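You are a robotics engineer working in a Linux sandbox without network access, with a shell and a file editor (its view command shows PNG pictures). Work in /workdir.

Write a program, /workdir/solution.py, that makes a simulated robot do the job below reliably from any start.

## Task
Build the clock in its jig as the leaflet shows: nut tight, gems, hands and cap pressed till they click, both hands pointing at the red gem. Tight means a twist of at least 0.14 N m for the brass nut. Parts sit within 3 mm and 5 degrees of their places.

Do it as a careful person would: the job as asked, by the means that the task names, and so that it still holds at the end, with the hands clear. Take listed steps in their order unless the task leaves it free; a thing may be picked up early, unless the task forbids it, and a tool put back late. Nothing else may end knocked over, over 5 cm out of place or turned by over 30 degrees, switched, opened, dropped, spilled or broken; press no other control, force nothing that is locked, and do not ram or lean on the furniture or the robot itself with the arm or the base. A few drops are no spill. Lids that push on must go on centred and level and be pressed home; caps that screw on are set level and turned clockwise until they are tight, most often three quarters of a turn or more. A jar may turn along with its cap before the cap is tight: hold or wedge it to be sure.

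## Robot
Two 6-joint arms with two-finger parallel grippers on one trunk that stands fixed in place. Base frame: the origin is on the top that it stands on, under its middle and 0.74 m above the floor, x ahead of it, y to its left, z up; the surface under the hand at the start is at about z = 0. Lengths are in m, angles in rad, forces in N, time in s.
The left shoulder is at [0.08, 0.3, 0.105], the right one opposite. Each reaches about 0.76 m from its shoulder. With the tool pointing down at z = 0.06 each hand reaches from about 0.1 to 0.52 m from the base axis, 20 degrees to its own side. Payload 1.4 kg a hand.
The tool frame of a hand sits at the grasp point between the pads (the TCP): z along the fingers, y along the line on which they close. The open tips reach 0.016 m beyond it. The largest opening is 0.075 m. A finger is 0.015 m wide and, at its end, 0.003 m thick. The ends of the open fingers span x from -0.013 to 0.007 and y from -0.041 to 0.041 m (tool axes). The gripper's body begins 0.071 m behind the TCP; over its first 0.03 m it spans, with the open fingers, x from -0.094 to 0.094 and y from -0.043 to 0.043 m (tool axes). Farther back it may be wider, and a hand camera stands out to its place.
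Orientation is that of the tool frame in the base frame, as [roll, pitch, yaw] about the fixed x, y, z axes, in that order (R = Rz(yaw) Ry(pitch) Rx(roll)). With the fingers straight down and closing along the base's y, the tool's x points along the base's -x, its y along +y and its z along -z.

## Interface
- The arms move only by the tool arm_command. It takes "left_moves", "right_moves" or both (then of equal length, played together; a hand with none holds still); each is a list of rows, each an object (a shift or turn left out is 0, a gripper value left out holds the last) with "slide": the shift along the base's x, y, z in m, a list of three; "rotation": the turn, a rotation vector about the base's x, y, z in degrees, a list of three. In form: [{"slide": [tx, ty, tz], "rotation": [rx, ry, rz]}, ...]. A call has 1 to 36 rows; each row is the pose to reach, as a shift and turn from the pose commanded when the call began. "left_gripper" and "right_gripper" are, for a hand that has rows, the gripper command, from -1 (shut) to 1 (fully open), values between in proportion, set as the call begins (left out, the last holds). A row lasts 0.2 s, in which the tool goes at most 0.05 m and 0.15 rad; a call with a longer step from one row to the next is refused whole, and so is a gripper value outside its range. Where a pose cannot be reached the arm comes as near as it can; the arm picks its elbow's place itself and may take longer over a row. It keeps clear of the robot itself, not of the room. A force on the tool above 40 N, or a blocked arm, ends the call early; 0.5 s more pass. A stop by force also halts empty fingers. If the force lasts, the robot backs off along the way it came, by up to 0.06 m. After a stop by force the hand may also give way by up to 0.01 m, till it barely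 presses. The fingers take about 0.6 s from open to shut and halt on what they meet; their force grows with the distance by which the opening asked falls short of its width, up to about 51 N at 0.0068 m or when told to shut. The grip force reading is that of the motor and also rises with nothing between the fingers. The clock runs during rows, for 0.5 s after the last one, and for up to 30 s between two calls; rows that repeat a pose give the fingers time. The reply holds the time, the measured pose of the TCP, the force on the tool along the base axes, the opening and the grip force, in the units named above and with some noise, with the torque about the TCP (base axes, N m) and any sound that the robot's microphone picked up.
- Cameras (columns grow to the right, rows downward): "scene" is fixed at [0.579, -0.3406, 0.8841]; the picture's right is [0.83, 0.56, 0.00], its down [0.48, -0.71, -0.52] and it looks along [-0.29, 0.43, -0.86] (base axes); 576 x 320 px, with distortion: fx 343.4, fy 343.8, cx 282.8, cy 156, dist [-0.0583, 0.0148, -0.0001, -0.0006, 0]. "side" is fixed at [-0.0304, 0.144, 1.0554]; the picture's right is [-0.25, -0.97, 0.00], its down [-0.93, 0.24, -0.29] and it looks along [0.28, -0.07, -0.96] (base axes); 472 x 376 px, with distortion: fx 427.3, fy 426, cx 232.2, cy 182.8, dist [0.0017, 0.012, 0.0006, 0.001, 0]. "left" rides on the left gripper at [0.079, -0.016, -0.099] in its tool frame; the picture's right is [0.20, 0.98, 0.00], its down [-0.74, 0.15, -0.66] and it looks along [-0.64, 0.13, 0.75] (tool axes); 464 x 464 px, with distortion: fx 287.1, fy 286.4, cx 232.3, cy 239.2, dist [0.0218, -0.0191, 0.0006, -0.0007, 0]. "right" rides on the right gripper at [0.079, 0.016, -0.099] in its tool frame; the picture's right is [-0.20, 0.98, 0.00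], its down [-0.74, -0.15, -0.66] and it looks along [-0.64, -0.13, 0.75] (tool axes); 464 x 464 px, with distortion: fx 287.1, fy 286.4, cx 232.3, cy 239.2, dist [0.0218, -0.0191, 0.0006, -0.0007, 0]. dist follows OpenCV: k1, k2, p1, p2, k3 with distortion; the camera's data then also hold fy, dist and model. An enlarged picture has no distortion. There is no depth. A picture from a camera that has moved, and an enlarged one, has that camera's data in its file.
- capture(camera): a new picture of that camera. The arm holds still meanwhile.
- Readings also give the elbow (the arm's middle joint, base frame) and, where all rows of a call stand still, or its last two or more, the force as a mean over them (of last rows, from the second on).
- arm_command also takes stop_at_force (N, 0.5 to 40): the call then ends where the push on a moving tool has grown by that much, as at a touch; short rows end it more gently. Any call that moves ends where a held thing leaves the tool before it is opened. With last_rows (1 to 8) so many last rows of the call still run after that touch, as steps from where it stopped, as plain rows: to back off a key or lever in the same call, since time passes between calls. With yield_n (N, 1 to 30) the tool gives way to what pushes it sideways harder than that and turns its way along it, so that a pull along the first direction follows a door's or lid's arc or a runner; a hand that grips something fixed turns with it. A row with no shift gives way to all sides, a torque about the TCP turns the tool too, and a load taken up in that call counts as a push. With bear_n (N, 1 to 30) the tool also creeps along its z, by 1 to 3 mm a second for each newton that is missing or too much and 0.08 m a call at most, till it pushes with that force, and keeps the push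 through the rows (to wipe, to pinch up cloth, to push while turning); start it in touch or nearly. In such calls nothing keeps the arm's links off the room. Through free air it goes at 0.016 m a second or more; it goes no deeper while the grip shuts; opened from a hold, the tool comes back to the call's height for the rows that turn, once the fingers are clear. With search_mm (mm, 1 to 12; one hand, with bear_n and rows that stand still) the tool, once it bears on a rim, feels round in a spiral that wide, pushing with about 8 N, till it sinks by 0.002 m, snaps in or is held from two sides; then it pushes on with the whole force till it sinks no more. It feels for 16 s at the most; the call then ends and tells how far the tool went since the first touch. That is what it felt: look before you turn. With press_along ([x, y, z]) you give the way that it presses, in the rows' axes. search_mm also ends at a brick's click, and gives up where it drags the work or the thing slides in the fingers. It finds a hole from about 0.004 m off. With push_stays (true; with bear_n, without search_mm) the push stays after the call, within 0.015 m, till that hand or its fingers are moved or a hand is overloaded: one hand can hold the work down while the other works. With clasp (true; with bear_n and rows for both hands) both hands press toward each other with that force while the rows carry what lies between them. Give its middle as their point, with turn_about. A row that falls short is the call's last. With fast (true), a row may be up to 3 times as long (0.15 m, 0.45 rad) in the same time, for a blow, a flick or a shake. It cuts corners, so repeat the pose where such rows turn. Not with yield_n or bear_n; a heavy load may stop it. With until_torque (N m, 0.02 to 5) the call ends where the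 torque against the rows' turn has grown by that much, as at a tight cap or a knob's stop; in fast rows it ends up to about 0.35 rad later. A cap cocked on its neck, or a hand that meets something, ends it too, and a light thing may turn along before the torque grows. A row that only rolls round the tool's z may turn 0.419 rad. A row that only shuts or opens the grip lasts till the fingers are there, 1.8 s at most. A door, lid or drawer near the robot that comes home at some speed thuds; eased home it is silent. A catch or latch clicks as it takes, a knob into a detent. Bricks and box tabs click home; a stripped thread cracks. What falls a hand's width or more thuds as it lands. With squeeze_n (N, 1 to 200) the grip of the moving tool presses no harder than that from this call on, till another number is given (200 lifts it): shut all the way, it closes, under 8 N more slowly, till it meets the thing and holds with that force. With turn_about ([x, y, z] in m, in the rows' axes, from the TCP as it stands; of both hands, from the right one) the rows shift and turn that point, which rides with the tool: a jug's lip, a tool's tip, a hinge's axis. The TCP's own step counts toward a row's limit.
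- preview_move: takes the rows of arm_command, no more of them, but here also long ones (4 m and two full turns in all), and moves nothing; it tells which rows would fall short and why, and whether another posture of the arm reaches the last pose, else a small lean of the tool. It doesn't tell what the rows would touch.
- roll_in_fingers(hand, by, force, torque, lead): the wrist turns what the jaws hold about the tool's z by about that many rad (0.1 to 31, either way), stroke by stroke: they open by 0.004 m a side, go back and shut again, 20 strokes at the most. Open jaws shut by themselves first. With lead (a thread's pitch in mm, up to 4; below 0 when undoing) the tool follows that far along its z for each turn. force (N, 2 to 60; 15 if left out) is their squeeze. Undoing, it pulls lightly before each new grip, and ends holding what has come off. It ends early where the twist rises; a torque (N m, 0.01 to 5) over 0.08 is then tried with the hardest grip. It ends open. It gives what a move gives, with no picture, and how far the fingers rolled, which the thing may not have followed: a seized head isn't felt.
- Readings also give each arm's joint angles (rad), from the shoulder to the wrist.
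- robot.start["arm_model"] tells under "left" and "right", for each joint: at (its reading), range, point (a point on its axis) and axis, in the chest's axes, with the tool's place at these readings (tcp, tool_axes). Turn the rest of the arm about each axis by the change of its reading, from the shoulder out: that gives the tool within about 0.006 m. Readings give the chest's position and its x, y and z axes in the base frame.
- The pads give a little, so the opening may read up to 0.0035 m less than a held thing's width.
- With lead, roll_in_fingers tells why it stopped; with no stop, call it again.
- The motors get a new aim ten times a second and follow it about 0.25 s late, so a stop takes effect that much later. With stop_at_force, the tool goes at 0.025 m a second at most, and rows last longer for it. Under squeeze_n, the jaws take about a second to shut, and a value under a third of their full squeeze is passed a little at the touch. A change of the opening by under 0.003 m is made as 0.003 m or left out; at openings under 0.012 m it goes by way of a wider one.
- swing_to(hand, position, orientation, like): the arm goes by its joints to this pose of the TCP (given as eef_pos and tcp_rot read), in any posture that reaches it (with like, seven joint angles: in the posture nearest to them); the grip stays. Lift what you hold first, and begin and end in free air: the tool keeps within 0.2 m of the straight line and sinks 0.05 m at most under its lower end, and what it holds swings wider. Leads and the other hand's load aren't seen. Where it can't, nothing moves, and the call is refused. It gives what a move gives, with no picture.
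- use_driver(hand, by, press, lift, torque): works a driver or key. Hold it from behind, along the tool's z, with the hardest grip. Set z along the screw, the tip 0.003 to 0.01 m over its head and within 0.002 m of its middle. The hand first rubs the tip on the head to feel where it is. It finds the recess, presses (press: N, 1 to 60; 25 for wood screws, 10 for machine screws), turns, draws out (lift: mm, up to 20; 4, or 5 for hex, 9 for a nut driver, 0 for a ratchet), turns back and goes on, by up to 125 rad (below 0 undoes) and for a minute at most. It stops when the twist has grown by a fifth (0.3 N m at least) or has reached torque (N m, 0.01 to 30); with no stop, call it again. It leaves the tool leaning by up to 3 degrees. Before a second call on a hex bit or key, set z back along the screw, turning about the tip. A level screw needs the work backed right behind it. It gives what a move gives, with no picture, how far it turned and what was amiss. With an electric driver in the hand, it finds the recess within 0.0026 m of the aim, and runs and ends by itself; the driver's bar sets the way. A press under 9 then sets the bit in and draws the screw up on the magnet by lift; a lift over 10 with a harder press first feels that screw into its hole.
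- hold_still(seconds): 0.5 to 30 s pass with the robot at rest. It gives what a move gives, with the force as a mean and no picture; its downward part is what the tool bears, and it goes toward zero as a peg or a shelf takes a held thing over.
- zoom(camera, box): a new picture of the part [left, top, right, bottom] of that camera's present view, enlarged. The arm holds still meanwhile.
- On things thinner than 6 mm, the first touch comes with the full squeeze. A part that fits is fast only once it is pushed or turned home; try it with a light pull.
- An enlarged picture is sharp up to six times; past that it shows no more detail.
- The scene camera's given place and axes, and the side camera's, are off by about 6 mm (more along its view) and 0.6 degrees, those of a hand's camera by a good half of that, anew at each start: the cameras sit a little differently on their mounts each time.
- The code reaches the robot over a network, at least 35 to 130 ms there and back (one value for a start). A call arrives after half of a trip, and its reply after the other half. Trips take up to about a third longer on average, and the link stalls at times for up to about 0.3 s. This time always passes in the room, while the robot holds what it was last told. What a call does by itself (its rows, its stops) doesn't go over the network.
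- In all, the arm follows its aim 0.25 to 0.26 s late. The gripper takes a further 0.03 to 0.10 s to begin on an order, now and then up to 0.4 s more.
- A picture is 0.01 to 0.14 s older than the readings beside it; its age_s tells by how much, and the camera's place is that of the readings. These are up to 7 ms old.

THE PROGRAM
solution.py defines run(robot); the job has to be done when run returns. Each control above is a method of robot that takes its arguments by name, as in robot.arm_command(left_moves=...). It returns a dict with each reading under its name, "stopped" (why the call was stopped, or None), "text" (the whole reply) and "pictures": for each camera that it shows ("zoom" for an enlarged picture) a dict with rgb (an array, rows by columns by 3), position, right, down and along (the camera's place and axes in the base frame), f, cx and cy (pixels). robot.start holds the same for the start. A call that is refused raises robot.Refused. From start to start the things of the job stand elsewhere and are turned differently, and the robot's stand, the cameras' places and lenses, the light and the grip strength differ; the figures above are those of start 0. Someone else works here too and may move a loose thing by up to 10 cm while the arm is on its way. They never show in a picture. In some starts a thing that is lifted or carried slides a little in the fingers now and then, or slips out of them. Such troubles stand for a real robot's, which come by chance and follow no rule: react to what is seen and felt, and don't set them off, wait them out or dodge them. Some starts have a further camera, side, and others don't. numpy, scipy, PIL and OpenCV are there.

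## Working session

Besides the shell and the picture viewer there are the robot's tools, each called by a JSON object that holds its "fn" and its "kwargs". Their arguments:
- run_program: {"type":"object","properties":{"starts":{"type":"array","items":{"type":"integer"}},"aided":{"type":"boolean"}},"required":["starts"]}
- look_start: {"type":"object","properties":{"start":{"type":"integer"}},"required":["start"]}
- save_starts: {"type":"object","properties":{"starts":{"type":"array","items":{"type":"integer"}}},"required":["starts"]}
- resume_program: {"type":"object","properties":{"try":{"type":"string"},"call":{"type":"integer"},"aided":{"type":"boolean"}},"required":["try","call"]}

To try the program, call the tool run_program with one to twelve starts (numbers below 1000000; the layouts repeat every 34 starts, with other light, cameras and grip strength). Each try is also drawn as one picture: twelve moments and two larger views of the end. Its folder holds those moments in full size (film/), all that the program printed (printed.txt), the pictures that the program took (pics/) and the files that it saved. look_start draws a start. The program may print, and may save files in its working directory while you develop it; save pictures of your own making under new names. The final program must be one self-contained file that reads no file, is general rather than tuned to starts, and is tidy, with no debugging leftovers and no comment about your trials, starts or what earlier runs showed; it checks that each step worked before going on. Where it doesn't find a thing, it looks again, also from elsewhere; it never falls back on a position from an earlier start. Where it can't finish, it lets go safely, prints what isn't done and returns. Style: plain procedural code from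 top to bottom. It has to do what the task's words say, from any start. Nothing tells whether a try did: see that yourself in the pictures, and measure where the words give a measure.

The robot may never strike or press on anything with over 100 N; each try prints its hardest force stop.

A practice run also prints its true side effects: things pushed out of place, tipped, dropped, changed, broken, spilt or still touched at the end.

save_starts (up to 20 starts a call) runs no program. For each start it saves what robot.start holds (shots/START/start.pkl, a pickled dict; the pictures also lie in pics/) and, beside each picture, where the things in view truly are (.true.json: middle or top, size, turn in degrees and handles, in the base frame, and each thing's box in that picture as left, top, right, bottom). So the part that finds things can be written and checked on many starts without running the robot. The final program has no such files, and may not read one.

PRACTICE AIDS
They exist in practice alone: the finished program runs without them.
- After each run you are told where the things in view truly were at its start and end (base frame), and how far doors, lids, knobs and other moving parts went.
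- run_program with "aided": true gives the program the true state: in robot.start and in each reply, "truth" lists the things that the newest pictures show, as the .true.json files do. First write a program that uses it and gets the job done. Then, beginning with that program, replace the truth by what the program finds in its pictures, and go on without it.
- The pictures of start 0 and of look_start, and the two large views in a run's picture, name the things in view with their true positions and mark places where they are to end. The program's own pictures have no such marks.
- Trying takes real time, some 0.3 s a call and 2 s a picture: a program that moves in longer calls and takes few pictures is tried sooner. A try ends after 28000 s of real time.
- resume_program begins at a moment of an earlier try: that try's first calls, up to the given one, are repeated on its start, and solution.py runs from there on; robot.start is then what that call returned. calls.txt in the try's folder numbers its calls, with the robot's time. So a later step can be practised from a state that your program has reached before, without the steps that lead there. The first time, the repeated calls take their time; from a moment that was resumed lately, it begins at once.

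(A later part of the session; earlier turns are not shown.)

```bash
cd /workdir && cat src/30_vision* src/35_table*
```

```text
# ---------------------------------------------------------------- pictures

# Hue and its spread in degrees; saturation where it starts, is full, and ends; brightness from and to (the table's is 1).
COLOURS = {
    "red": (358, 18, 0.30, 0.60, 2, 0.15, 9), "pink": (345, 25, 0.12, 0.32, 0.8, 0.25, 9),
    "blue": (228, 32, 0.12, 0.42, 2, 0.12, 9), "green": (120, 52, 0.15, 0.42, 2, 0.1, 9),
    "purple": (295, 40, 0.12, 0.38, 2, 0.12, 9), "jewel": (220, 156, 0.12, 0.40, 2, 0.12, 9), "label": (108, 16, 0.30, 0.55, 2, 0.35, 9),
    "rubber": (5, 11, 0.45, 0.70, 2, 0.3, 9), "brass": (40, 14, 0.22, 0.82, 2, 0.15, 9),
    "steel": (0, 999, -1, 0, 0.27, 0.3, 9), "black": (0, 999, -1, 0, 0.4, 0, 0.55), "white": (0, 999, -1, 0, 0.22, 0.85, 9),
    "pine": (35, 10, 0.18, 0.32, 0.55, 0.4, 9), "oak": (29, 8, 0.40, 0.56, 0.78, 0.25, 9),
    "navy": (228, 25, 0.15, 0.40, 2, 0.1, 1.3), "yellow": (56, 14, 0.22, 0.50, 2, 0.4, 9),
    "orange": (29, 13, 0.30, 0.58, 2, 0.6, 9), "brown": (20, 13, 0.30, 0.55, 2, 0.1, 1.0),
}

mount_given = {}
mount_error = {hand: np.zeros(6) for hand in HANDS}
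table_colour = {}


def camera_pose(picture):
    axes = np.array([picture["right"], picture["down"], picture["along"]], float).T
    return pose(Rotation.from_matrix(axes).as_matrix(), picture["position"])


def mount(hand):
    return nudged(np.eye(4), mount_error[hand]) @ mount_given[hand]


def view_of(camera, picture):
    view = Record(camera=camera, raw=picture["rgb"].astype(np.float32), given=camera_pose(picture),
                  K=np.array([[picture["f"], 0, picture["cx"]], [0, picture.get("fy", picture["f"]), picture["cy"]], [0, 0, 1]]),
                  dist=np.array(picture.get("dist", np.zeros(5)), float), gap=reading.get(camera + "_finger_gap"))
    return refreshed(view)


def refreshed(view):
    """Applies what is known by now of the arm, the camera's mount and its colour cast."""
    view.rgb = view.raw / table_colour.get(view.camera, np.float32(130))
    view.T, view.gripper = view.given, []
    if view.camera in HANDS:
        view.q = motor_angles(view.camera, view.given @ inverse(mount_given[view.camera]))
        view.tool = pose_at(view.camera, view.q)
        view.T = view.tool @ mount(view.camera)
        view.gripper = gripper_shape(view.gap)
    view.eye = view.T[:3, 3]
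    return view


def project(view, points):
    local = (np.asarray(points, float) - view.eye) @ view.T[:3, :3]
    flat = local[..., :2] / np.maximum(local[..., 2:], 1e-3)
    x, y = flat[..., 0], flat[..., 1]
    k1, k2, p1, p2 = view.dist[:4]
    r2 = np.minimum(x * x + y * y, 2.0)
    grow = 1 + k1 * r2 + k2 * r2 * r2
    bent = np.stack([x * grow + 2 * p1 * x * y + p2 * (r2 + 2 * x * x), y * grow + 2 * p2 * x * y + p1 * (r2 + 2 * y * y)], -1)
    return bent * view.K.diagonal()[:2] + view.K[:2, 2]


def on_plane(view, pixels, z):
    flat = cv2.undistortPoints(np.asarray(pixels, float).reshape(-1, 1, 2), view.K, view.dist).reshape(-1, 2)
    rays = np.c_[flat, np.ones(len(flat))] @ view.T[:3, :3].T
    return view.eye + rays * ((z - view.eye[2]) / np.minimum(rays[:, 2:], -1e-3))


def pixel_size(view, point):
    return max((point - view.eye) @ view.T[:3, 2], 0.02) / view.K[0, 0]


def sample(view, pixels):
    pixels = pixels.astype(np.float32)
    return cv2.remap(view.rgb, pixels[..., 0], pixels[..., 1], cv2.INTER_LINEAR, borderMode=cv2.BORDER_REPLICATE)


def standing_out(tone, window):
    """From 0 to 1: how far each pixel rises over its surroundings in the window."""
    tone = tone.astype(np.float32)
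    return np.clip((tone - cv2.morphologyEx(tone, cv2.MORPH_OPEN, np.ones(window, np.uint8)) - 0.08) / 0.25, 0, 1)


def likeness(rgb, colour, window=(1, 99)):
    """From 0 to 1: how well each pixel has this colour. Pale and black also have to stand out within the window."""
    if colour == "pale":
        return standing_out(np.log(rgb.min(-1) + 0.05), window)
    hue, spread, faint, full, vivid, dark, bright = COLOURS[colour]
    h, s, v = np.moveaxis(cv2.cvtColor(np.ascontiguousarray(rgb, np.float32), cv2.COLOR_RGB2HSV), -1, 0)
    v = np.log(np.maximum(v, 0.01))
    margins = [(spread - np.abs((h - hue + 180) % 360 - 180)) / 6, (s - faint) / (full - faint) - 0.5, (vivid - s) / 0.12,
               (v - float(np.log(dark + 0.002))) / 0.5, (float(np.log(bright)) - v) / 0.5]
    return np.clip(np.min(margins, axis=0) + 0.5, 0, 1) * (standing_out(-v, window) if colour == "black" else 1)


def contrast(rgb, colour):
    """From 0 to 1: how much paler, or else darker, each pixel is than those right round it. Soft shadows don't count."""
    tone = np.log(rgb.min(-1) + 0.05) if colour == "pale" else -np.log(rgb.max(-1) + 0.05)
    return np.clip(0.5 + (tone - cv2.GaussianBlur(tone, (0, 0), 4)) / 0.15, 0, 1)


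def blocked(eye, points, solids, margin=0.0, reach=1.0):
    """Which of the lines of sight from the eye to the points meet one of the solids."""
    hit = np.zeros(len(points), bool)
    for piece in solids:
        if piece.planes is not None:
            rate = (points - eye) @ piece.planes[:, :3].T + 1e-15
            crossing = (margin - piece.planes[:, 3] - piece.planes[:, :3] @ eye) / rate
            hit |= np.where(rate < 0, crossing, 0).max(1) < np.minimum(np.where(rate > 0, crossing, 9).min(1), reach)
    return hit


def in_sight(view, points, margin=0.7 * MM):
    pixels = project(view, points)
    seen = np.all((pixels > 2) & (pixels < np.array(view.rgb.shape[1::-1]) - 3), axis=1)
    if view.gripper:
        back = inverse(view.tool)
        seen[seen] = ~blocked(placed(back, view.eye), placed(back, points[seen]), view.gripper, margin)
    return seen


# ---------------------------------------------------------------- fitting a shape to a picture

def outline_of(view, shape, T, count=300):
    """Points on the edges of the shape that face the camera, with their outward normals in the picture and colours."""
    eye = placed(inverse(T), view.eye)
    loops = []
    for piece in shape:
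        corners = piece.points
        if piece.planes is not None:
            corners = corners[cv2.convexHull(project(view, placed(T, corners)).astype(np.float32), clockwise=True, returnPoints=False)[:, 0]]
        elif eye[2] < corners[0, 2]:
            continue
        corners = np.r_[corners, corners[:1]]
        loops.append((piece, corners, np.r_[0, np.cumsum(np.linalg.norm(np.diff(corners, axis=0), axis=1))]))
    spacing = max(sum(way[-1] for _, _, way in loops) / count, 1.5 * pixel_size(view, T[:3, 3]))
    points, normals, colours = [], [], []
    for piece, corners, way in loops:
        at = np.arange(min(spacing, way[-1]) / 2, way[-1], spacing)
        here, ahead = (np.stack([np.interp(s, way, c) for c in corners.T], 1) for s in (at, at + 0.01 * MM))
        others = [other for other in shape if other is not piece]
        free = ~blocked(eye, here, others, -0.1 * MM)
        if piece.colour:
            free &= ~blocked(eye, here, [other for other in others if other.colour == piece.colour and piece.planes is not None], 0.1 * MM, 9)
        along = unit(project(view, placed(T, ahead[free])) - project(view, placed(T, here[free])))
        points.append(placed(T, here[free]))
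        normals.append(along[:, ::-1] * [-1, 1])
        colours += [piece.colour or ""] * free.sum()
    return np.concatenate(points), np.concatenate(normals), np.array(colours)


def grid(reach, step):
    """Shifts within reach along each axis."""
    axes = [np.arange(-np.floor(r / step + 0.01), np.floor(r / step + 0.01) + 1) * step for r in reach]
    return np.stack(np.meshgrid(*axes), -1).reshape(-1, 3)


def open_pixels(view):
    """1 where the picture shows something other than the gripper."""
    mask = np.ones(view.rgb.shape[:2], np.uint8)
    for piece in view.gripper:
        cv2.fillConvexPoly(mask, cv2.convexHull(project(view, placed(view.tool, piece.points)).round().astype(np.int32)), 0)
    return cv2.erode(mask, np.ones((5, 5), np.uint8))


def match(view, shape, starts, shifts, step, count=120, rate=likeness):
    """Tries each start with each shift. For each start: how well the colours fill the outline, and the best pose."""
    width = max(0.7 * step / pixel_size(view, starts[0][:3, 3]), 1.0)
    visible = open_pixels(view).astype(np.float32)
    maps = {colour: cv2.GaussianBlur(rate(view.rgb, colour), (0, 0), 0.5 * width) for colour in {piece.colour for piece in shape} - {None}}
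    found = []
    for T in starts:
        points, normals, colours = outline_of(view, shape, T, count)
        total, seen = 0.0, 0.0
        for colour in set(colours) - {""}:
            pixels = project(view, points[colours == colour] + shifts[:, None]).astype(np.float32)
            across = (normals[colours == colour] * width).astype(np.float32)
            inner, outer, shown = (cv2.remap(image, at, None, cv2.INTER_LINEAR) for image, at in
                                   ((maps[colour], pixels - across), (maps[colour], pixels + across), (visible, pixels)))
            total, seen = total + np.sum((inner - outer) * shown, axis=1), seen + shown.sum(1)
        score = total / np.maximum(seen, 0.6 * np.sum(colours != ""))
        found.append((score.max(), shifted(T, shifts[score.argmax()])))
    return sorted(found, key=lambda entry: -entry[0])


def seek_edges(view, pixels, normals, colours, reach):
    """How far along each normal the picture's edge lies, within reach, and from 0 to 1 how clear it is."""
    step = max(reach / 8, 0.5)
    half, side = max(int(round(0.9 / step)), 1), 6
    offsets = np.arange(-int(reach / step) - 1 - side, int(reach / step) + 2 + side) * step
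    lines = pixels[:, None] + normals[:, None] * offsets[:, None]
    rgb = np.mean([sample(view, lines + k * step * normals[:, None, ::-1] * [-1, 1]) for k in (-1, 0, 1)], axis=0)
    tone = np.log(rgb + 0.12)
    tone -= 0.6 * tone.mean(-1, keepdims=True)
    score = np.linalg.norm(np.roll(tone, half, 1) - np.roll(tone, -half, 1), axis=-1)[:, side:-side]
    weight = np.full(score.shape, 0.7)
    for colour in set(colours) - {""}:
        like = likeness(rgb[colours == colour], colour)
        fall = np.mean([np.roll(like, k, 1) - np.roll(like, -k, 1) for k in range(half, side + 1)], axis=0)[:, side:-side]
        weight[colours == colour] = np.clip(0.15 + 1.7 * fall, 0.02, 1)
    offsets, rows = offsets[side:-side], np.arange(len(score))
    peaks = (score[:, 1:-1] >= score[:, :-2]) & (score[:, 1:-1] >= score[:, 2:])
    strength = (score / (score + 0.08) * weight)[:, 1:-1] * peaks
    best = np.argmax(strength * np.exp(-0.7 * (offsets[1:-1] / reach) ** 2), axis=1)
    before, peak, after = (score[rows, best + i] for i in range(3))
    fraction = np.clip(0.5 * (after - before) / (2 * peak - before - after + 1e-9), -0.5, 0.5)
    return offsets[best + 1] + fraction * step, np.clip(1.6 * strength[rows, best], 0, 1)


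def fit(views, shape, start, slack, reach, axes=np.eye(3), count=300, expected=None, size_doubt=0.0):
    """Moves the shape from start till its edges lie on those in the views.

    slack: how far (rad and m, about and along the axes) it may lie from the expected pose, or else from start.
    reach: how far edges are sought at first. The result's quality runs from 0 to 1.
    """
    prior = np.eye(8)  # the last two unknowns are how much blur swells all outlines, and how much larger the thing looks than it is
    prior[:6, :6] = np.kron(np.eye(2), axes.T) / np.asarray(slack)[:, None]
    T = start
    for scale in (1, 1, 0.6, 0.4, 0.25, 0.15, 0.1, 0.1):
        rows, misses, weights, spans = [], [], [], []
        for view in views:
            points, normals, colours = outline_of(view, shape, T, count)
            seen = in_sight(view, points)
            if seen.sum() < 8:
                continue
            points, normals, colours = points[seen], normals[seen], colours[seen]
            pixels = project(view, points)
            size = pixel_size(view, T[:3, 3])
            span = max(scale * reach / size, 1.5, 0.6 * MM / size)
            miss, clear = seek_edges(view, pixels, normals, colours, span)
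            slope = np.stack([np.sum((project(view, points + 1e-5 * e) - pixels) * normals, 1) for e in np.eye(3)], 1) / 1e-5
            noise = max(0.7, 0.12 * MM / size)
            arms = points - T[:3, 3]
            swell = np.full(len(slope), max(0.2, 0.1 * MM / size))
            rows.append(np.c_[np.cross(arms, slope), slope, swell, size_doubt * np.sum(arms * slope, axis=1)] / noise)
            misses.append(miss / noise)
            weights.append(clear)
            spans.append(np.full(len(miss), span / noise))
        if not rows:
            return Record(T=start, quality=0.0, knowledge=np.zeros((6, 6)))
        rows, misses, weights, spans = (np.concatenate(part) for part in (rows, misses, weights, spans))
        move, pull = np.zeros(8), prior.T @ prior @ np.r_[difference(start if expected is None else expected, T), 0, 0]
        for _ in range(4):
            trust = weights / (1 + ((misses - rows @ move) / (0.35 * spans)) ** 2)
            knowledge = rows.T @ (rows * trust[:, None])
            move = np.linalg.solve(knowledge + prior.T @ prior, rows.T @ (trust * misses) + pull)
        T = nudged(T, move)
    return Record(T=T, quality=float(np.mean(trust)), knowledge=knowledge[:6, :6])


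# ---------------------------------------------------------------- calibration

fixes = []


def find_fingers(views):
    """Sets the camera's place on its hand by where the finger tips show."""
    shifts = []
    for view in views:
        tips, T, bare = view.gripper[:2], view.tool, Record(**{**vars(view), "gripper": []})
        start = match(bare, tips, [T], grid([0.010, 0.010, 0.020], 2 * MM) @ view.T[:3, :3].T, 2 * MM)[0][1]
        found = fit([bare], tips, start, [1e-4] * 3 + [0.01] * 3, 2.5 * MM)
        if found.quality > 0.45:
            shifts.append((inverse(found.T) @ T)[:3, 3])
    if not shifts:
        raise Trouble(f"the {views[0].camera} camera does not show the fingers")
    mount_error[views[0].camera][3:] += np.median(shifts, axis=0)


def add_fix(view, thing, found):
    """Keeps where a view showed a thing that lies level at a known height."""
    spread = [0.2 * DEG] * 3 + [1 * MM + 0.003 * np.linalg.norm(found.T[:3, 3] - view.eye)] * 3
    covariance = 6 * np.linalg.inv(found.knowledge + np.eye(6)) + np.diag(spread) ** 2
    fixes.append(Record(hand=view.camera, q=view.q, thing=thing,
                        seen=inverse(view.T) @ found.T, weight=np.linalg.inv(np.linalg.cholesky(covariance))))


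def calibrate():
    """Finds the errors of the arms and the tilts of their cameras with which all fixes agree, and where the things then lie."""
    seen = list({id(fix.thing): fix.thing for fix in fixes}.values())
    index = {id(thing): 30 + 3 * i for i, thing in enumerate(seen)}
    likely = np.tile(np.r_[[2.5 * DEG] * 6, [0.8 * DEG] * 2, 0.1 * DEG, [4 * MM] * 3, [0.3 * DEG] * 3], 2)

    def place(x, thing):
        i = index[id(thing)]
        return level([x[i], x[i + 1], thing.T[2, 3]], x[i + 2])

    def misses(x):
        errors = {hand: x[15 * i:15 * i + 15] for i, hand in enumerate(HANDS)}
        feet = {hand: foot_of(hand, errors[hand][:12]) for hand in HANDS}
        mounts = {hand: pose(turn(errors[hand][12:]), mount_error[hand][3:]) @ mount_given[hand] for hand in HANDS}
        shown = np.array([feet[fix.hand] @ forward(fix.q + errors[fix.hand][:6]) @ mounts[fix.hand] @ fix.seen for fix in fixes])
        meant = np.array([place(x, fix.thing) for fix in fixes])
        apart = np.c_[turn_of(shown[:, :3, :3] @ meant[:, :3, :3].transpose(0, 2, 1)), (shown - meant)[:, :3, 3]]
        return np.concatenate([x[:30] / likely] + [fix.weight @ d for fix, d in zip(fixes, apart)])

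    if not fixes:
        return
    x = np.concatenate([np.r_[arm_error[hand], mount_error[hand][:3]] for hand in HANDS] + [[*thing.T[:2, 3], yaw_of(thing.T)] for thing in seen])
    for loss in ("soft_l1", "cauchy"):
        x = least_squares(misses, x, loss=loss, f_scale=2.0, x_scale=0.01, max_nfev=15, ftol=1e-4).x
    for i, hand in enumerate(HANDS):
        arm_error[hand], mount_error[hand][:3] = x[15 * i:15 * i + 12], x[15 * i + 12:15 * i + 15]
    for thing in seen:
        thing.T = place(x, thing)
    return misses(x)[30:].reshape(-1, 6)


# ---------------------------------------------------------------- what lies on the table, as a map of heights

MAP_CORNER, MAP_CELLS = np.array([-0.2, -0.9]), (1100, 1800)
POSTS = [(-32, 81), (-32, 31), (-32, -19), (-32, -69), (28, 86), (28, -14)]
ROBOT_FEET = [lathe(None, (52, 0), (52, 30)), lathe(None, (35, 0), (35, 400)),
              *[piece for y in (300, -300) for piece in (prism(None, oblong(20, 100, y - 102, y + 102), 0, 5), lathe(None, (48, 0), (48, 400), at=(60, y)))]]
# What stands with a thing without being part of its shape. The leaflet leans behind the jig, the lantern kit stands to its right.
AROUND = {
    "base": [prism(None, oblong(-14, 14, -116, 116), 0, 8),
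             *[prism(None, oblong(185 + 0.3 * z, 400, -190, 290), 0, z + 20) for z in range(0, 300, 20)],
             prism(None, oblong(-80, 400, -900, -437), 0, 18), prism(None, oblong(-70, 400, -900, -451), 0, 135), prism(None, oblong(110, 400, -900, -451), 0, 175)],
    "board": [lathe(None, (6, 8), (6, 18), at=at) for at in POSTS],
}

things = []


def all_of(kind):
    return [thing for thing in things if thing.kind == kind]


def loose(*kinds):
    return [thing for thing in things if thing.kind in kinds and not thing.fixed]


def all_but(thing):
    return [rest for rest in things if rest is not thing]


def the(kind):
    if not all_of(kind):
        raise Trouble(f"the {kind} was not found")
    return all_of(kind)[0]


def note(kind, T):
    things.append(Record(kind=kind, T=T, fixed=False, tried=[], laid=0))
    return things[-1]


def forget(thing):
    things[:] = all_but(thing)


def cells(points):
    return np.clip(np.round((np.asarray(points)[..., :2] - MAP_CORNER) / MM), 0, np.array(MAP_CELLS) - 1).astype(np.int32)


def height_map(among, widen=0.0):
    """The greatest height over each square mm, with every outline widened."""
    bodies = [piece.points for piece in ROBOT_FEET] + [
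        placed(thing.T, piece.points) for thing in among for piece in SHAPES[thing.kind] + AROUND.get(thing.kind, []) if piece.planes is not None]
    heights = np.zeros(MAP_CELLS, np.float32)
    for points in sorted(bodies, key=lambda points: points[:, 2].max()):
        outline = cv2.convexHull(cells(points)[:, ::-1].copy())
        cv2.fillConvexPoly(heights, outline, points[:, 2].max())
        if widen:
            cv2.polylines(heights, [outline], True, points[:, 2].max(), int(2 * widen / MM))
    return heights


def height_at(heights, points):
    at = cells(points)
    return heights[at[..., 0], at[..., 1]]
```

```bash
cd /workdir && cat src/37_moving* src/40_survey* src/50_search*
```

```text
# ---------------------------------------------------------------- moving clear of things

SHOULDER = np.eye(6)[1]
LIFTS = (0, 0.06, 0.12, 0.2, 0.3, 0.45)
lenses = {}


def corners_of(kind):
    return np.concatenate([piece.points for piece in SHAPES[kind]])


def gripper_points(gap):
    """Points on the finger ends and on the rest of the gripper, in the tool frame."""
    half = gap / 2 / MM
    ends = [(x, side * (half + y), z) for z, heel, thick in ((16, -6, 3), (9, -11.6, 4.2), (2, -17.3, 5.4), (-11.3, -28, 7.7))
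            for x in np.linspace(heel, 6.5, 4) for y in (0, thick) for side in (1, -1)]
    rest = [(x, side * (half + y), z) for x, y, z in ((-53, 13, -35), (-23, 15, -35), (7, 17, -35), (7, 27, -58), (-23, 20, -58), (-53, 13, -58), (-94, 4, -62))
            for side in (1, -1)]
    rest += [(-96, y, -55) for y in (-43, -25, 0, 25, 43)]
    rest += [(x, side * y, z) for x, y in ((-94, 25), (-70, 43), (-44, 43), (-18, 43), (8, 43), (45, 20)) for side in (1, 0, -1) for z in (-71, -86, -101)]
    rest += [(x, y, z) for x in (78, 95, 112) for y in (-33, 0, 33) for z in (-98, -115, -132)]
    rest += [(x, y, z) for x in (-82, -63, -44, -25, -6) for y in (-40, 0, 40) for z in (-120, -140, -160, -180, -200)]
    return np.array(ends) * MM, np.array(rest) * MM


def clearance(heights, points):
    return np.min(points[..., 2] - height_at(heights, points))


def room_around(among):
    return Record(fine=height_map(among, 1.5 * MM), wide=height_map(among, 10 * MM))


def fits(room, T, gap):
    ends, rest = gripper_points(gap)
    return clearance(room.fine, placed(T, ends)) > 0.3 * MM and clearance(room.wide, placed(T, rest)) > 4 * MM


def joint_way(hand, corners, step=0.09):
    way = []
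    for a, b in zip(corners, corners[1:]):
        count = int(np.ceil(np.abs(b - a).max() / step))
        way += [pose_at(hand, a + (b - a) * (i + 1) / count) for i in range(count)]
        way += way[-1:]
    return way


def travel(hand, T, held=None):
    """Goes to T by the joints, lifted at the shoulder as far as it takes to pass over everything."""
    trim[hand] = 0.0
    first, last = joints_for(hand, tool(hand))[0], joints_for(hand, T)[0]
    points = np.concatenate(gripper_points(opening[hand]) + ((placed(held.inside, corners_of(held.thing.kind)),) if held else ()))
    heights = height_map([thing for thing in things if not held or thing is not held.thing], 15 * MM)
    best = (-np.inf, None)
    for up, down in sorted(((a, b) for a in LIFTS for b in LIFTS), key=sum):
        corners = [first, first - up * SHOULDER, last - down * SHOULDER, last]
        clear = min(clearance(heights, placed(step, points)) for step in [pose_at(hand, corners[1])] + joint_way(hand, corners[1:3], 0.04))
        best = max(best, (clear, corners), key=lambda entry: entry[0])
        if clear > 15 * MM:
            break
    follow(hand, joint_way(hand, best[1]) or [T])
    if np.linalg.norm((tool(hand) - T)[:3, 3]) > 0.035:
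        raise Trouble(f"the {hand} hand does not get to its aim")


def from_foot(T):
    """The way to the fingers from the middle of the zone that the robot keeps free round its nearer foot."""
    return placed(T, [0, 0, -0.02]) - [0, np.sign(T[1, 3]) * 0.3, 0]


def is_allowed(hand, T):
    """Asks whether the robot would let the hand come to T, where that is near its body."""
    if T[0, 3] > 0.22:
        return True
    first, last = joints_for(hand, tool(hand))[0], joints_for(hand, shifted(T, -3 * MM * unit(from_foot(T))))[0]
    way = joint_way(hand, [first, first - 0.3 * SHOULDER, last - 0.3 * SHOULDER, last], 0.3)
    rows = as_rows([difference(as_read(hand, step), read_pose[hand]) for step in way])
    return "body" not in call("preview_move", **{hand + "_moves": rows})["text"]


def settle(hand, T, aside, height):
    """Takes up what the soft joints leave undone. Every move scatters a little, so it asks less with each try."""
    for moves in range(10):
        miss = difference(T, tool(hand))
        if np.linalg.norm(miss / [3 * DEG, 3 * DEG, 3 * DEG, aside, aside, height]) < 1.1 ** moves:
            return True
        if moves > 2 and np.linalg.norm(miss[3:]) > 12 * MM:
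            raise Trouble(f"the {hand} hand does not get to its aim")
        follow(hand, [T], 0.01)
        if np.linalg.norm(reading[hand + "_contact_force"]) > 20:
            raise Trouble(f"something is in the way of the {hand} hand")
    return False


def rise(hand, height):
    """Goes straight up, as far as the arm can."""
    while height > 0 and joints_for(hand, shifted(tool(hand), height * UP))[1] < -0.1:
        height -= 5 * MM
    follow(hand, [shifted(tool(hand), height * UP)], 0.012)


def park(hand):
    q = np.array([90 * DEG if hand == "left" else -90 * DEG, 0.15, 1.45, 1.35, 0, 0])
    if np.abs(joints_for(hand, tool(hand))[0] - q).max() > 0.2:
        travel(hand, pose_at(hand, q))


def bearing_of(hand, point):
    return np.arctan2(*(point - ARM_BASE[hand])[1::-1])


def viewpoint(hand, point, room, distance=0.22, aside=0.0):
    """A tool pose from which the hand's camera sees the point clear of the fingers, or None."""
    poses = []
    for lean in np.arange(-10, 61, 10) * DEG:
        for heading in np.arange(-100, 101, 20) * DEG:
            for away in np.array([1, 0.85, 1.2, 1.4]) * distance:
                R = hand_turn(bearing_of(hand, point) + heading, lean)
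                T = pose(R, point - R @ placed(mount(hand), away * unit(np.array([0, -0.4, 1]))))
                poses.append((abs(heading - aside) + 1.5 * abs(lean) + 2 * abs(away / distance - 1), T))
    for _, T in sorted(poses, key=lambda entry: entry[0]):
        if joints_for(hand, T)[1] > 0.06 and fits(room, shifted(T, -0.02 * UP), FULL_GAP):
            return T
    return None


def take(hand, box=None):
    picture = call("capture", camera=hand)["pictures"][hand] if box is None else call("zoom", camera=hand, box=box)["pictures"]["zoom"]
    read_pose[hand] = camera_pose(picture) @ inverse(mount_given[hand])
    return view_of(hand, picture)


def close_up(hand, point, radius):
    """An enlarged picture of what lies within radius of the point."""
    lens, size = lenses[hand], lenses[hand].size
    lens.T = tool(hand) @ mount(hand)
    lens.eye = lens.T[:3, 3]
    half = int(np.clip(radius / pixel_size(lens, point), size.min() / 12, size.min() / 2))
    middle = np.clip(project(lens, point), half, size - half).astype(int)
    return take(hand, [int(edge) for edge in (*(middle - half), *(middle + half))])


# ---------------------------------------------------------------- finding the large things

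# Colour by which it is first spotted, height of that colour, height of its foot, turns to try in degrees.
LARGE = {
    "dial": ("yellow", 0.034, PEDESTAL_TOP, range(0, 30, 6)),
    "base": ("oak", BASE_TOP, 0.0, range(-18, 19, 6)),
    "tray": ("pine", TRAY_TOP, 0.0, range(-90, 90, 9)),
    "board": ("pine", BOARD_TOP, 0.0, range(-45, 46, 6)),
}
ROUGH, LEVEL = [6 * DEG] * 3 + [0.03] * 3, [1 * DEG, 1 * DEG, 6 * DEG, 0.01, 0.01, 4 * MM]


def learn_colour_cast(views):
    """Takes the grey of the table as white."""
    pixels = np.concatenate([view.raw[:len(view.raw) // (3 if view.gripper else 1):3, ::3].reshape(-1, 3) for view in views])
    pixels = pixels[pixels.max(1) > np.percentile(pixels.max(1), 30)] + 1
    grey = np.median(pixels[np.ptp(pixels, axis=1) < 0.25 * pixels.max(1)], axis=0)
    for _ in range(2):
        grey = np.median(pixels[np.ptp(np.log(pixels / grey), axis=1) < 0.1], axis=0)
    table_colour[views[0].camera] = grey.astype(np.float32)


def patches(view, colour, z, least, most, sureness=0.6):
    """The middles of the patches of this colour that show between least and most square mm if they lie at height z."""
    mask = (likeness(view.rgb, colour, (25, 25)) > sureness) * open_pixels(view)
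    _, _, stats, middles = cv2.connectedComponentsWithStats(mask)
    keep = np.nonzero(stats[1:, 4] > 3)[0] + 1
    points = on_plane(view, middles[keep], z) if len(keep) else []
    return [p for p, count in zip(points, stats[keep, 4]) if least < count * (pixel_size(view, p) / MM) ** 2 < most
            and -0.03 < p[0] < 0.6 and np.linalg.norm(p - view.eye) < (0.65 if view.gripper else 1.5)]


def share_in_sight(view, shape, T):
    return np.mean(in_sight(view, outline_of(view, shape, T, 100)[0]))


def twelve_o_clock(view, T):
    """The dial's pose with x toward its white triangle, or None where that doesn't show."""
    turns = [T @ level((0, 0, 0), hour * np.pi / 6) for hour in range(12)]
    spots = np.array([placed(t, [[56 * MM, 0, 4 * MM]])[0] for t in turns])
    white = sample(view, project(view, spots)[None])[0].min(1) * in_sight(view, spots)
    best, second = np.argsort(-white)[:2]
    return turns[best] if white[best] > max(0.7, 1.7 * white[second]) else None


def fit_large(view, kind, starts, slack, reach):
    found = max((fit([view], SHAPES[kind], T, slack, reach) for T in starts), key=lambda f: f.quality)
    return found if found.quality > (0.4 if kind == "dial" else 0.5) and share_in_sight(view, SHAPES[kind], found.T) > 0.55 else None


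def refind(view, kind, T, slack, reach):
    """Looks for the thing within reach of T."""
    if (T[:3, 3] - view.eye) @ view.T[:3, 2] < 0.05 or share_in_sight(view, SHAPES[kind], T) < 0.45:
        return None
    if reach < 10 * MM:
        return fit_large(view, kind, [T], slack, reach)
    starts = [T @ level([0, 0, z * slack[5]], a * DEG) for z in (-0.7, 0, 0.7) for a in (-7, 0, 7)]
    ranked = match(view, SHAPES[kind], starts, grid([reach, reach, 0], reach / 6), reach / 6)
    return fit_large(view, kind, [T for _, T in ranked[:3]], slack, reach / 2.5)


def spot_large(view, kind, slack, taken):
    """Looks for the thing anywhere in the view where the map of heights is not taken."""
    colour, top, foot, turns = LARGE[kind]
    results = []
    for seed in patches(view, colour, top, 900, 50000):
        if height_at(taken, seed) == 0:
            starts = [level([*seed[:2], foot], a * DEG) for a in turns]
            score, best = match(view, SHAPES[kind], starts, grid([0.07, 0.07, 0], 0.01), 0.01, 80)[0]
            results.append(score > 0.15 and height_at(taken, best[:3, 3]) == 0 and refind(view, kind, best, slack, 0.03))
    found = max(filter(None, results), key=lambda f: f.quality, default=None)
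    if found and kind == "dial":
        T = twelve_o_clock(view, found.T)
        found = None if T is None else fit_large(view, kind, [T], slack, 2 * MM)
    return found


def flat_at(T, z):
    return level([*T[:2, 3], z], yaw_of(T))


def find_large(views, kind, slack):
    """Notes the thing where most of the views show it."""
    taken = height_map(things)
    sightings = [(view, found) for view in views if (found := spot_large(view, kind, slack, taken))]
    groups = [[(view, other) for view, other in sightings if np.linalg.norm((found.T - other.T)[:2, 3]) < 2 * slack[3]
               and abs(wrap(yaw_of(found.T) - yaw_of(other.T))) < 15 * DEG] for _, found in sightings]
    if groups:
        group = max(groups, key=lambda group: sum(found.quality ** 3 for _, found in group))
        thing = note(kind, flat_at(max(group, key=lambda entry: entry[1].quality)[1].T, LARGE[kind][2]))
        for view, found in group:
            add_fix(view, thing, found)
        calibrate()


def take_bearings(views, reaches):
    """Calibrates the arms on the large things in these views."""
    for reach in reaches:
        fixes.clear()
        for view in map(refreshed, views):
            for thing in things:
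                slack = [2 * DEG] * 3 + [0.01] * 3 if reach < 10 * MM else [4 * DEG] * 3 + [0.02] * 3
                found = thing.kind in LARGE and refind(view, thing.kind, thing.T, slack, reach)
                if found:
                    add_fix(view, thing, found)
        calibrate()
    for view in views:
        refreshed(view)


# ---------------------------------------------------------------- looking round

surveyed = []
fallen = set()


def look_from_above(hand, point, aside=0.0):
    """A view of the point, or None where the arm doesn't get to one."""
    T = viewpoint(hand, point, room_around(things), aside=aside)
    if T is None:
        return None
    park(partner(hand))
    try:
        travel(hand, T)
    except Trouble as trouble:
        print(f"looking round: {trouble}")
        log("TROUBLE", "looking", trouble)
        rise(hand, 0.03)
        return None
    return take(hand)


def search(kinds, near, seen=(), within=1.0, spacing=0.31):
    """Looks over the table, nearest to a point first, till one more thing of these kinds is noted."""
    spots = [0.28, the("base").T[1, 3], 0] + grid([0.24, 0.44, 0], 0.04)
    spots[:, 2] = height_at(floor_map(), spots)
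    spots = spots[(spots[:, 2] < 0.05) & (np.linalg.norm((spots - near)[:, :2], axis=1) < within)]
    views, known = list(seen), len(loose(*kinds))
    while len(loose(*kinds)) == known:
        for view in views:
            sight = spots - view.eye
            spots = spots[~(in_sight(view, spots, 8 * MM) & (np.linalg.norm(sight, axis=1) < spacing) & (unit(sight) @ view.T[:3, 2] > 0.8))]
        if not len(spots):
            return False
        spots = spots[np.argsort(np.linalg.norm((spots - near)[:, :2], axis=1))]
        spot, spots = spots[0], spots[1:]
        hand = min(HANDS, key=lambda hand: abs(np.linalg.norm(spot - ARM_BASE[hand]) - 0.25))
        views = list(filter(None, [look_from_above(hand, spot)]))
        for kind in set(kinds) & set(LARGE):
            find_large(views, kind, LEVEL)
        find_small(views, set(kinds) & fallen)
        log("search", kinds, spot / MM, len(views), [(thing.kind, where(thing.T)) for thing in loose(*kinds)])
    return True


def survey():
    """Calibrates both arms and their cameras, and notes where everything lies."""
    for hand in HANDS:
        mount_given[hand] = inverse(read_pose[hand]) @ camera_pose(robot.start["pictures"][hand])
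        first = view_of(hand, robot.start["pictures"][hand])
        lenses[hand] = Record(K=first.K, dist=first.dist, size=np.array(first.rgb.shape[1::-1]))
        follow(hand, [shifted(tool(hand), [-0.03, 0, 0.15 - tool(hand)[2, 3]])], gap=FULL_GAP)
    views = []
    for hand, bearings in (("right", (-10, 30, 70)), ("left", (-70, -30, 10, 50))):
        for bearing in np.array(bearings) * DEG:
            travel(hand, pose(hand_turn(bearing, 3 * DEG), placed(level(ARM_BASE[hand], bearing), [0.21, 0, 0.175])))
            views.append(take(hand))
        own = views[-len(bearings):]
        learn_colour_cast(own)
        find_fingers([refreshed(view) for view in own])
        if hand == "right":
            park(hand)
    for kind in ("base", "tray", "dial"):
        find_large([refreshed(view) for view in views], kind, ROUGH)
    base = the("base").T[:3, 3]
    dial = the("dial").T[:3, 3] if all_of("dial") else base + [0.04, 0.27, 0.03]
    tray = the("tray").T[:3, 3] + TRAY_TOP * UP if all_of("tray") else base + [-0.04, -0.23, 0]
    board = base + [0.12, -0.24, BOARD_TOP]
    for hand, point, aside in (("left", dial, 50), ("left", dial, -40), ("left", base + BASE_TOP * UP, 50), ("left", base + BASE_TOP * UP, -50),
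                               ("left", tray, 0), ("left", board, 0), ("right", base + BASE_TOP * UP, 0), ("right", tray, -50),
                               ("right", tray, 50), ("right", board, 0), ("right", board + [-0.09, -0.13, 0], 0)):
        views += filter(None, [look_from_above(hand, point, aside * DEG)])
    take_bearings(views, (0.03, 6 * MM))
    for kind, near in (("dial", dial), ("tray", tray), ("board", board)):
        if not all_of(kind):
            find_large(views[7:], kind, LEVEL)
    take_bearings(views, (3 * MM,))
    for kind, near in (("dial", dial), ("tray", tray), ("board", board)):
        if not all_of(kind):
            search([kind], near)
    the("base").fixed = True
    find_small(views)
    log("survey", [(thing.kind, where(thing.T)) for thing in things])
    surveyed.extend(views)
```

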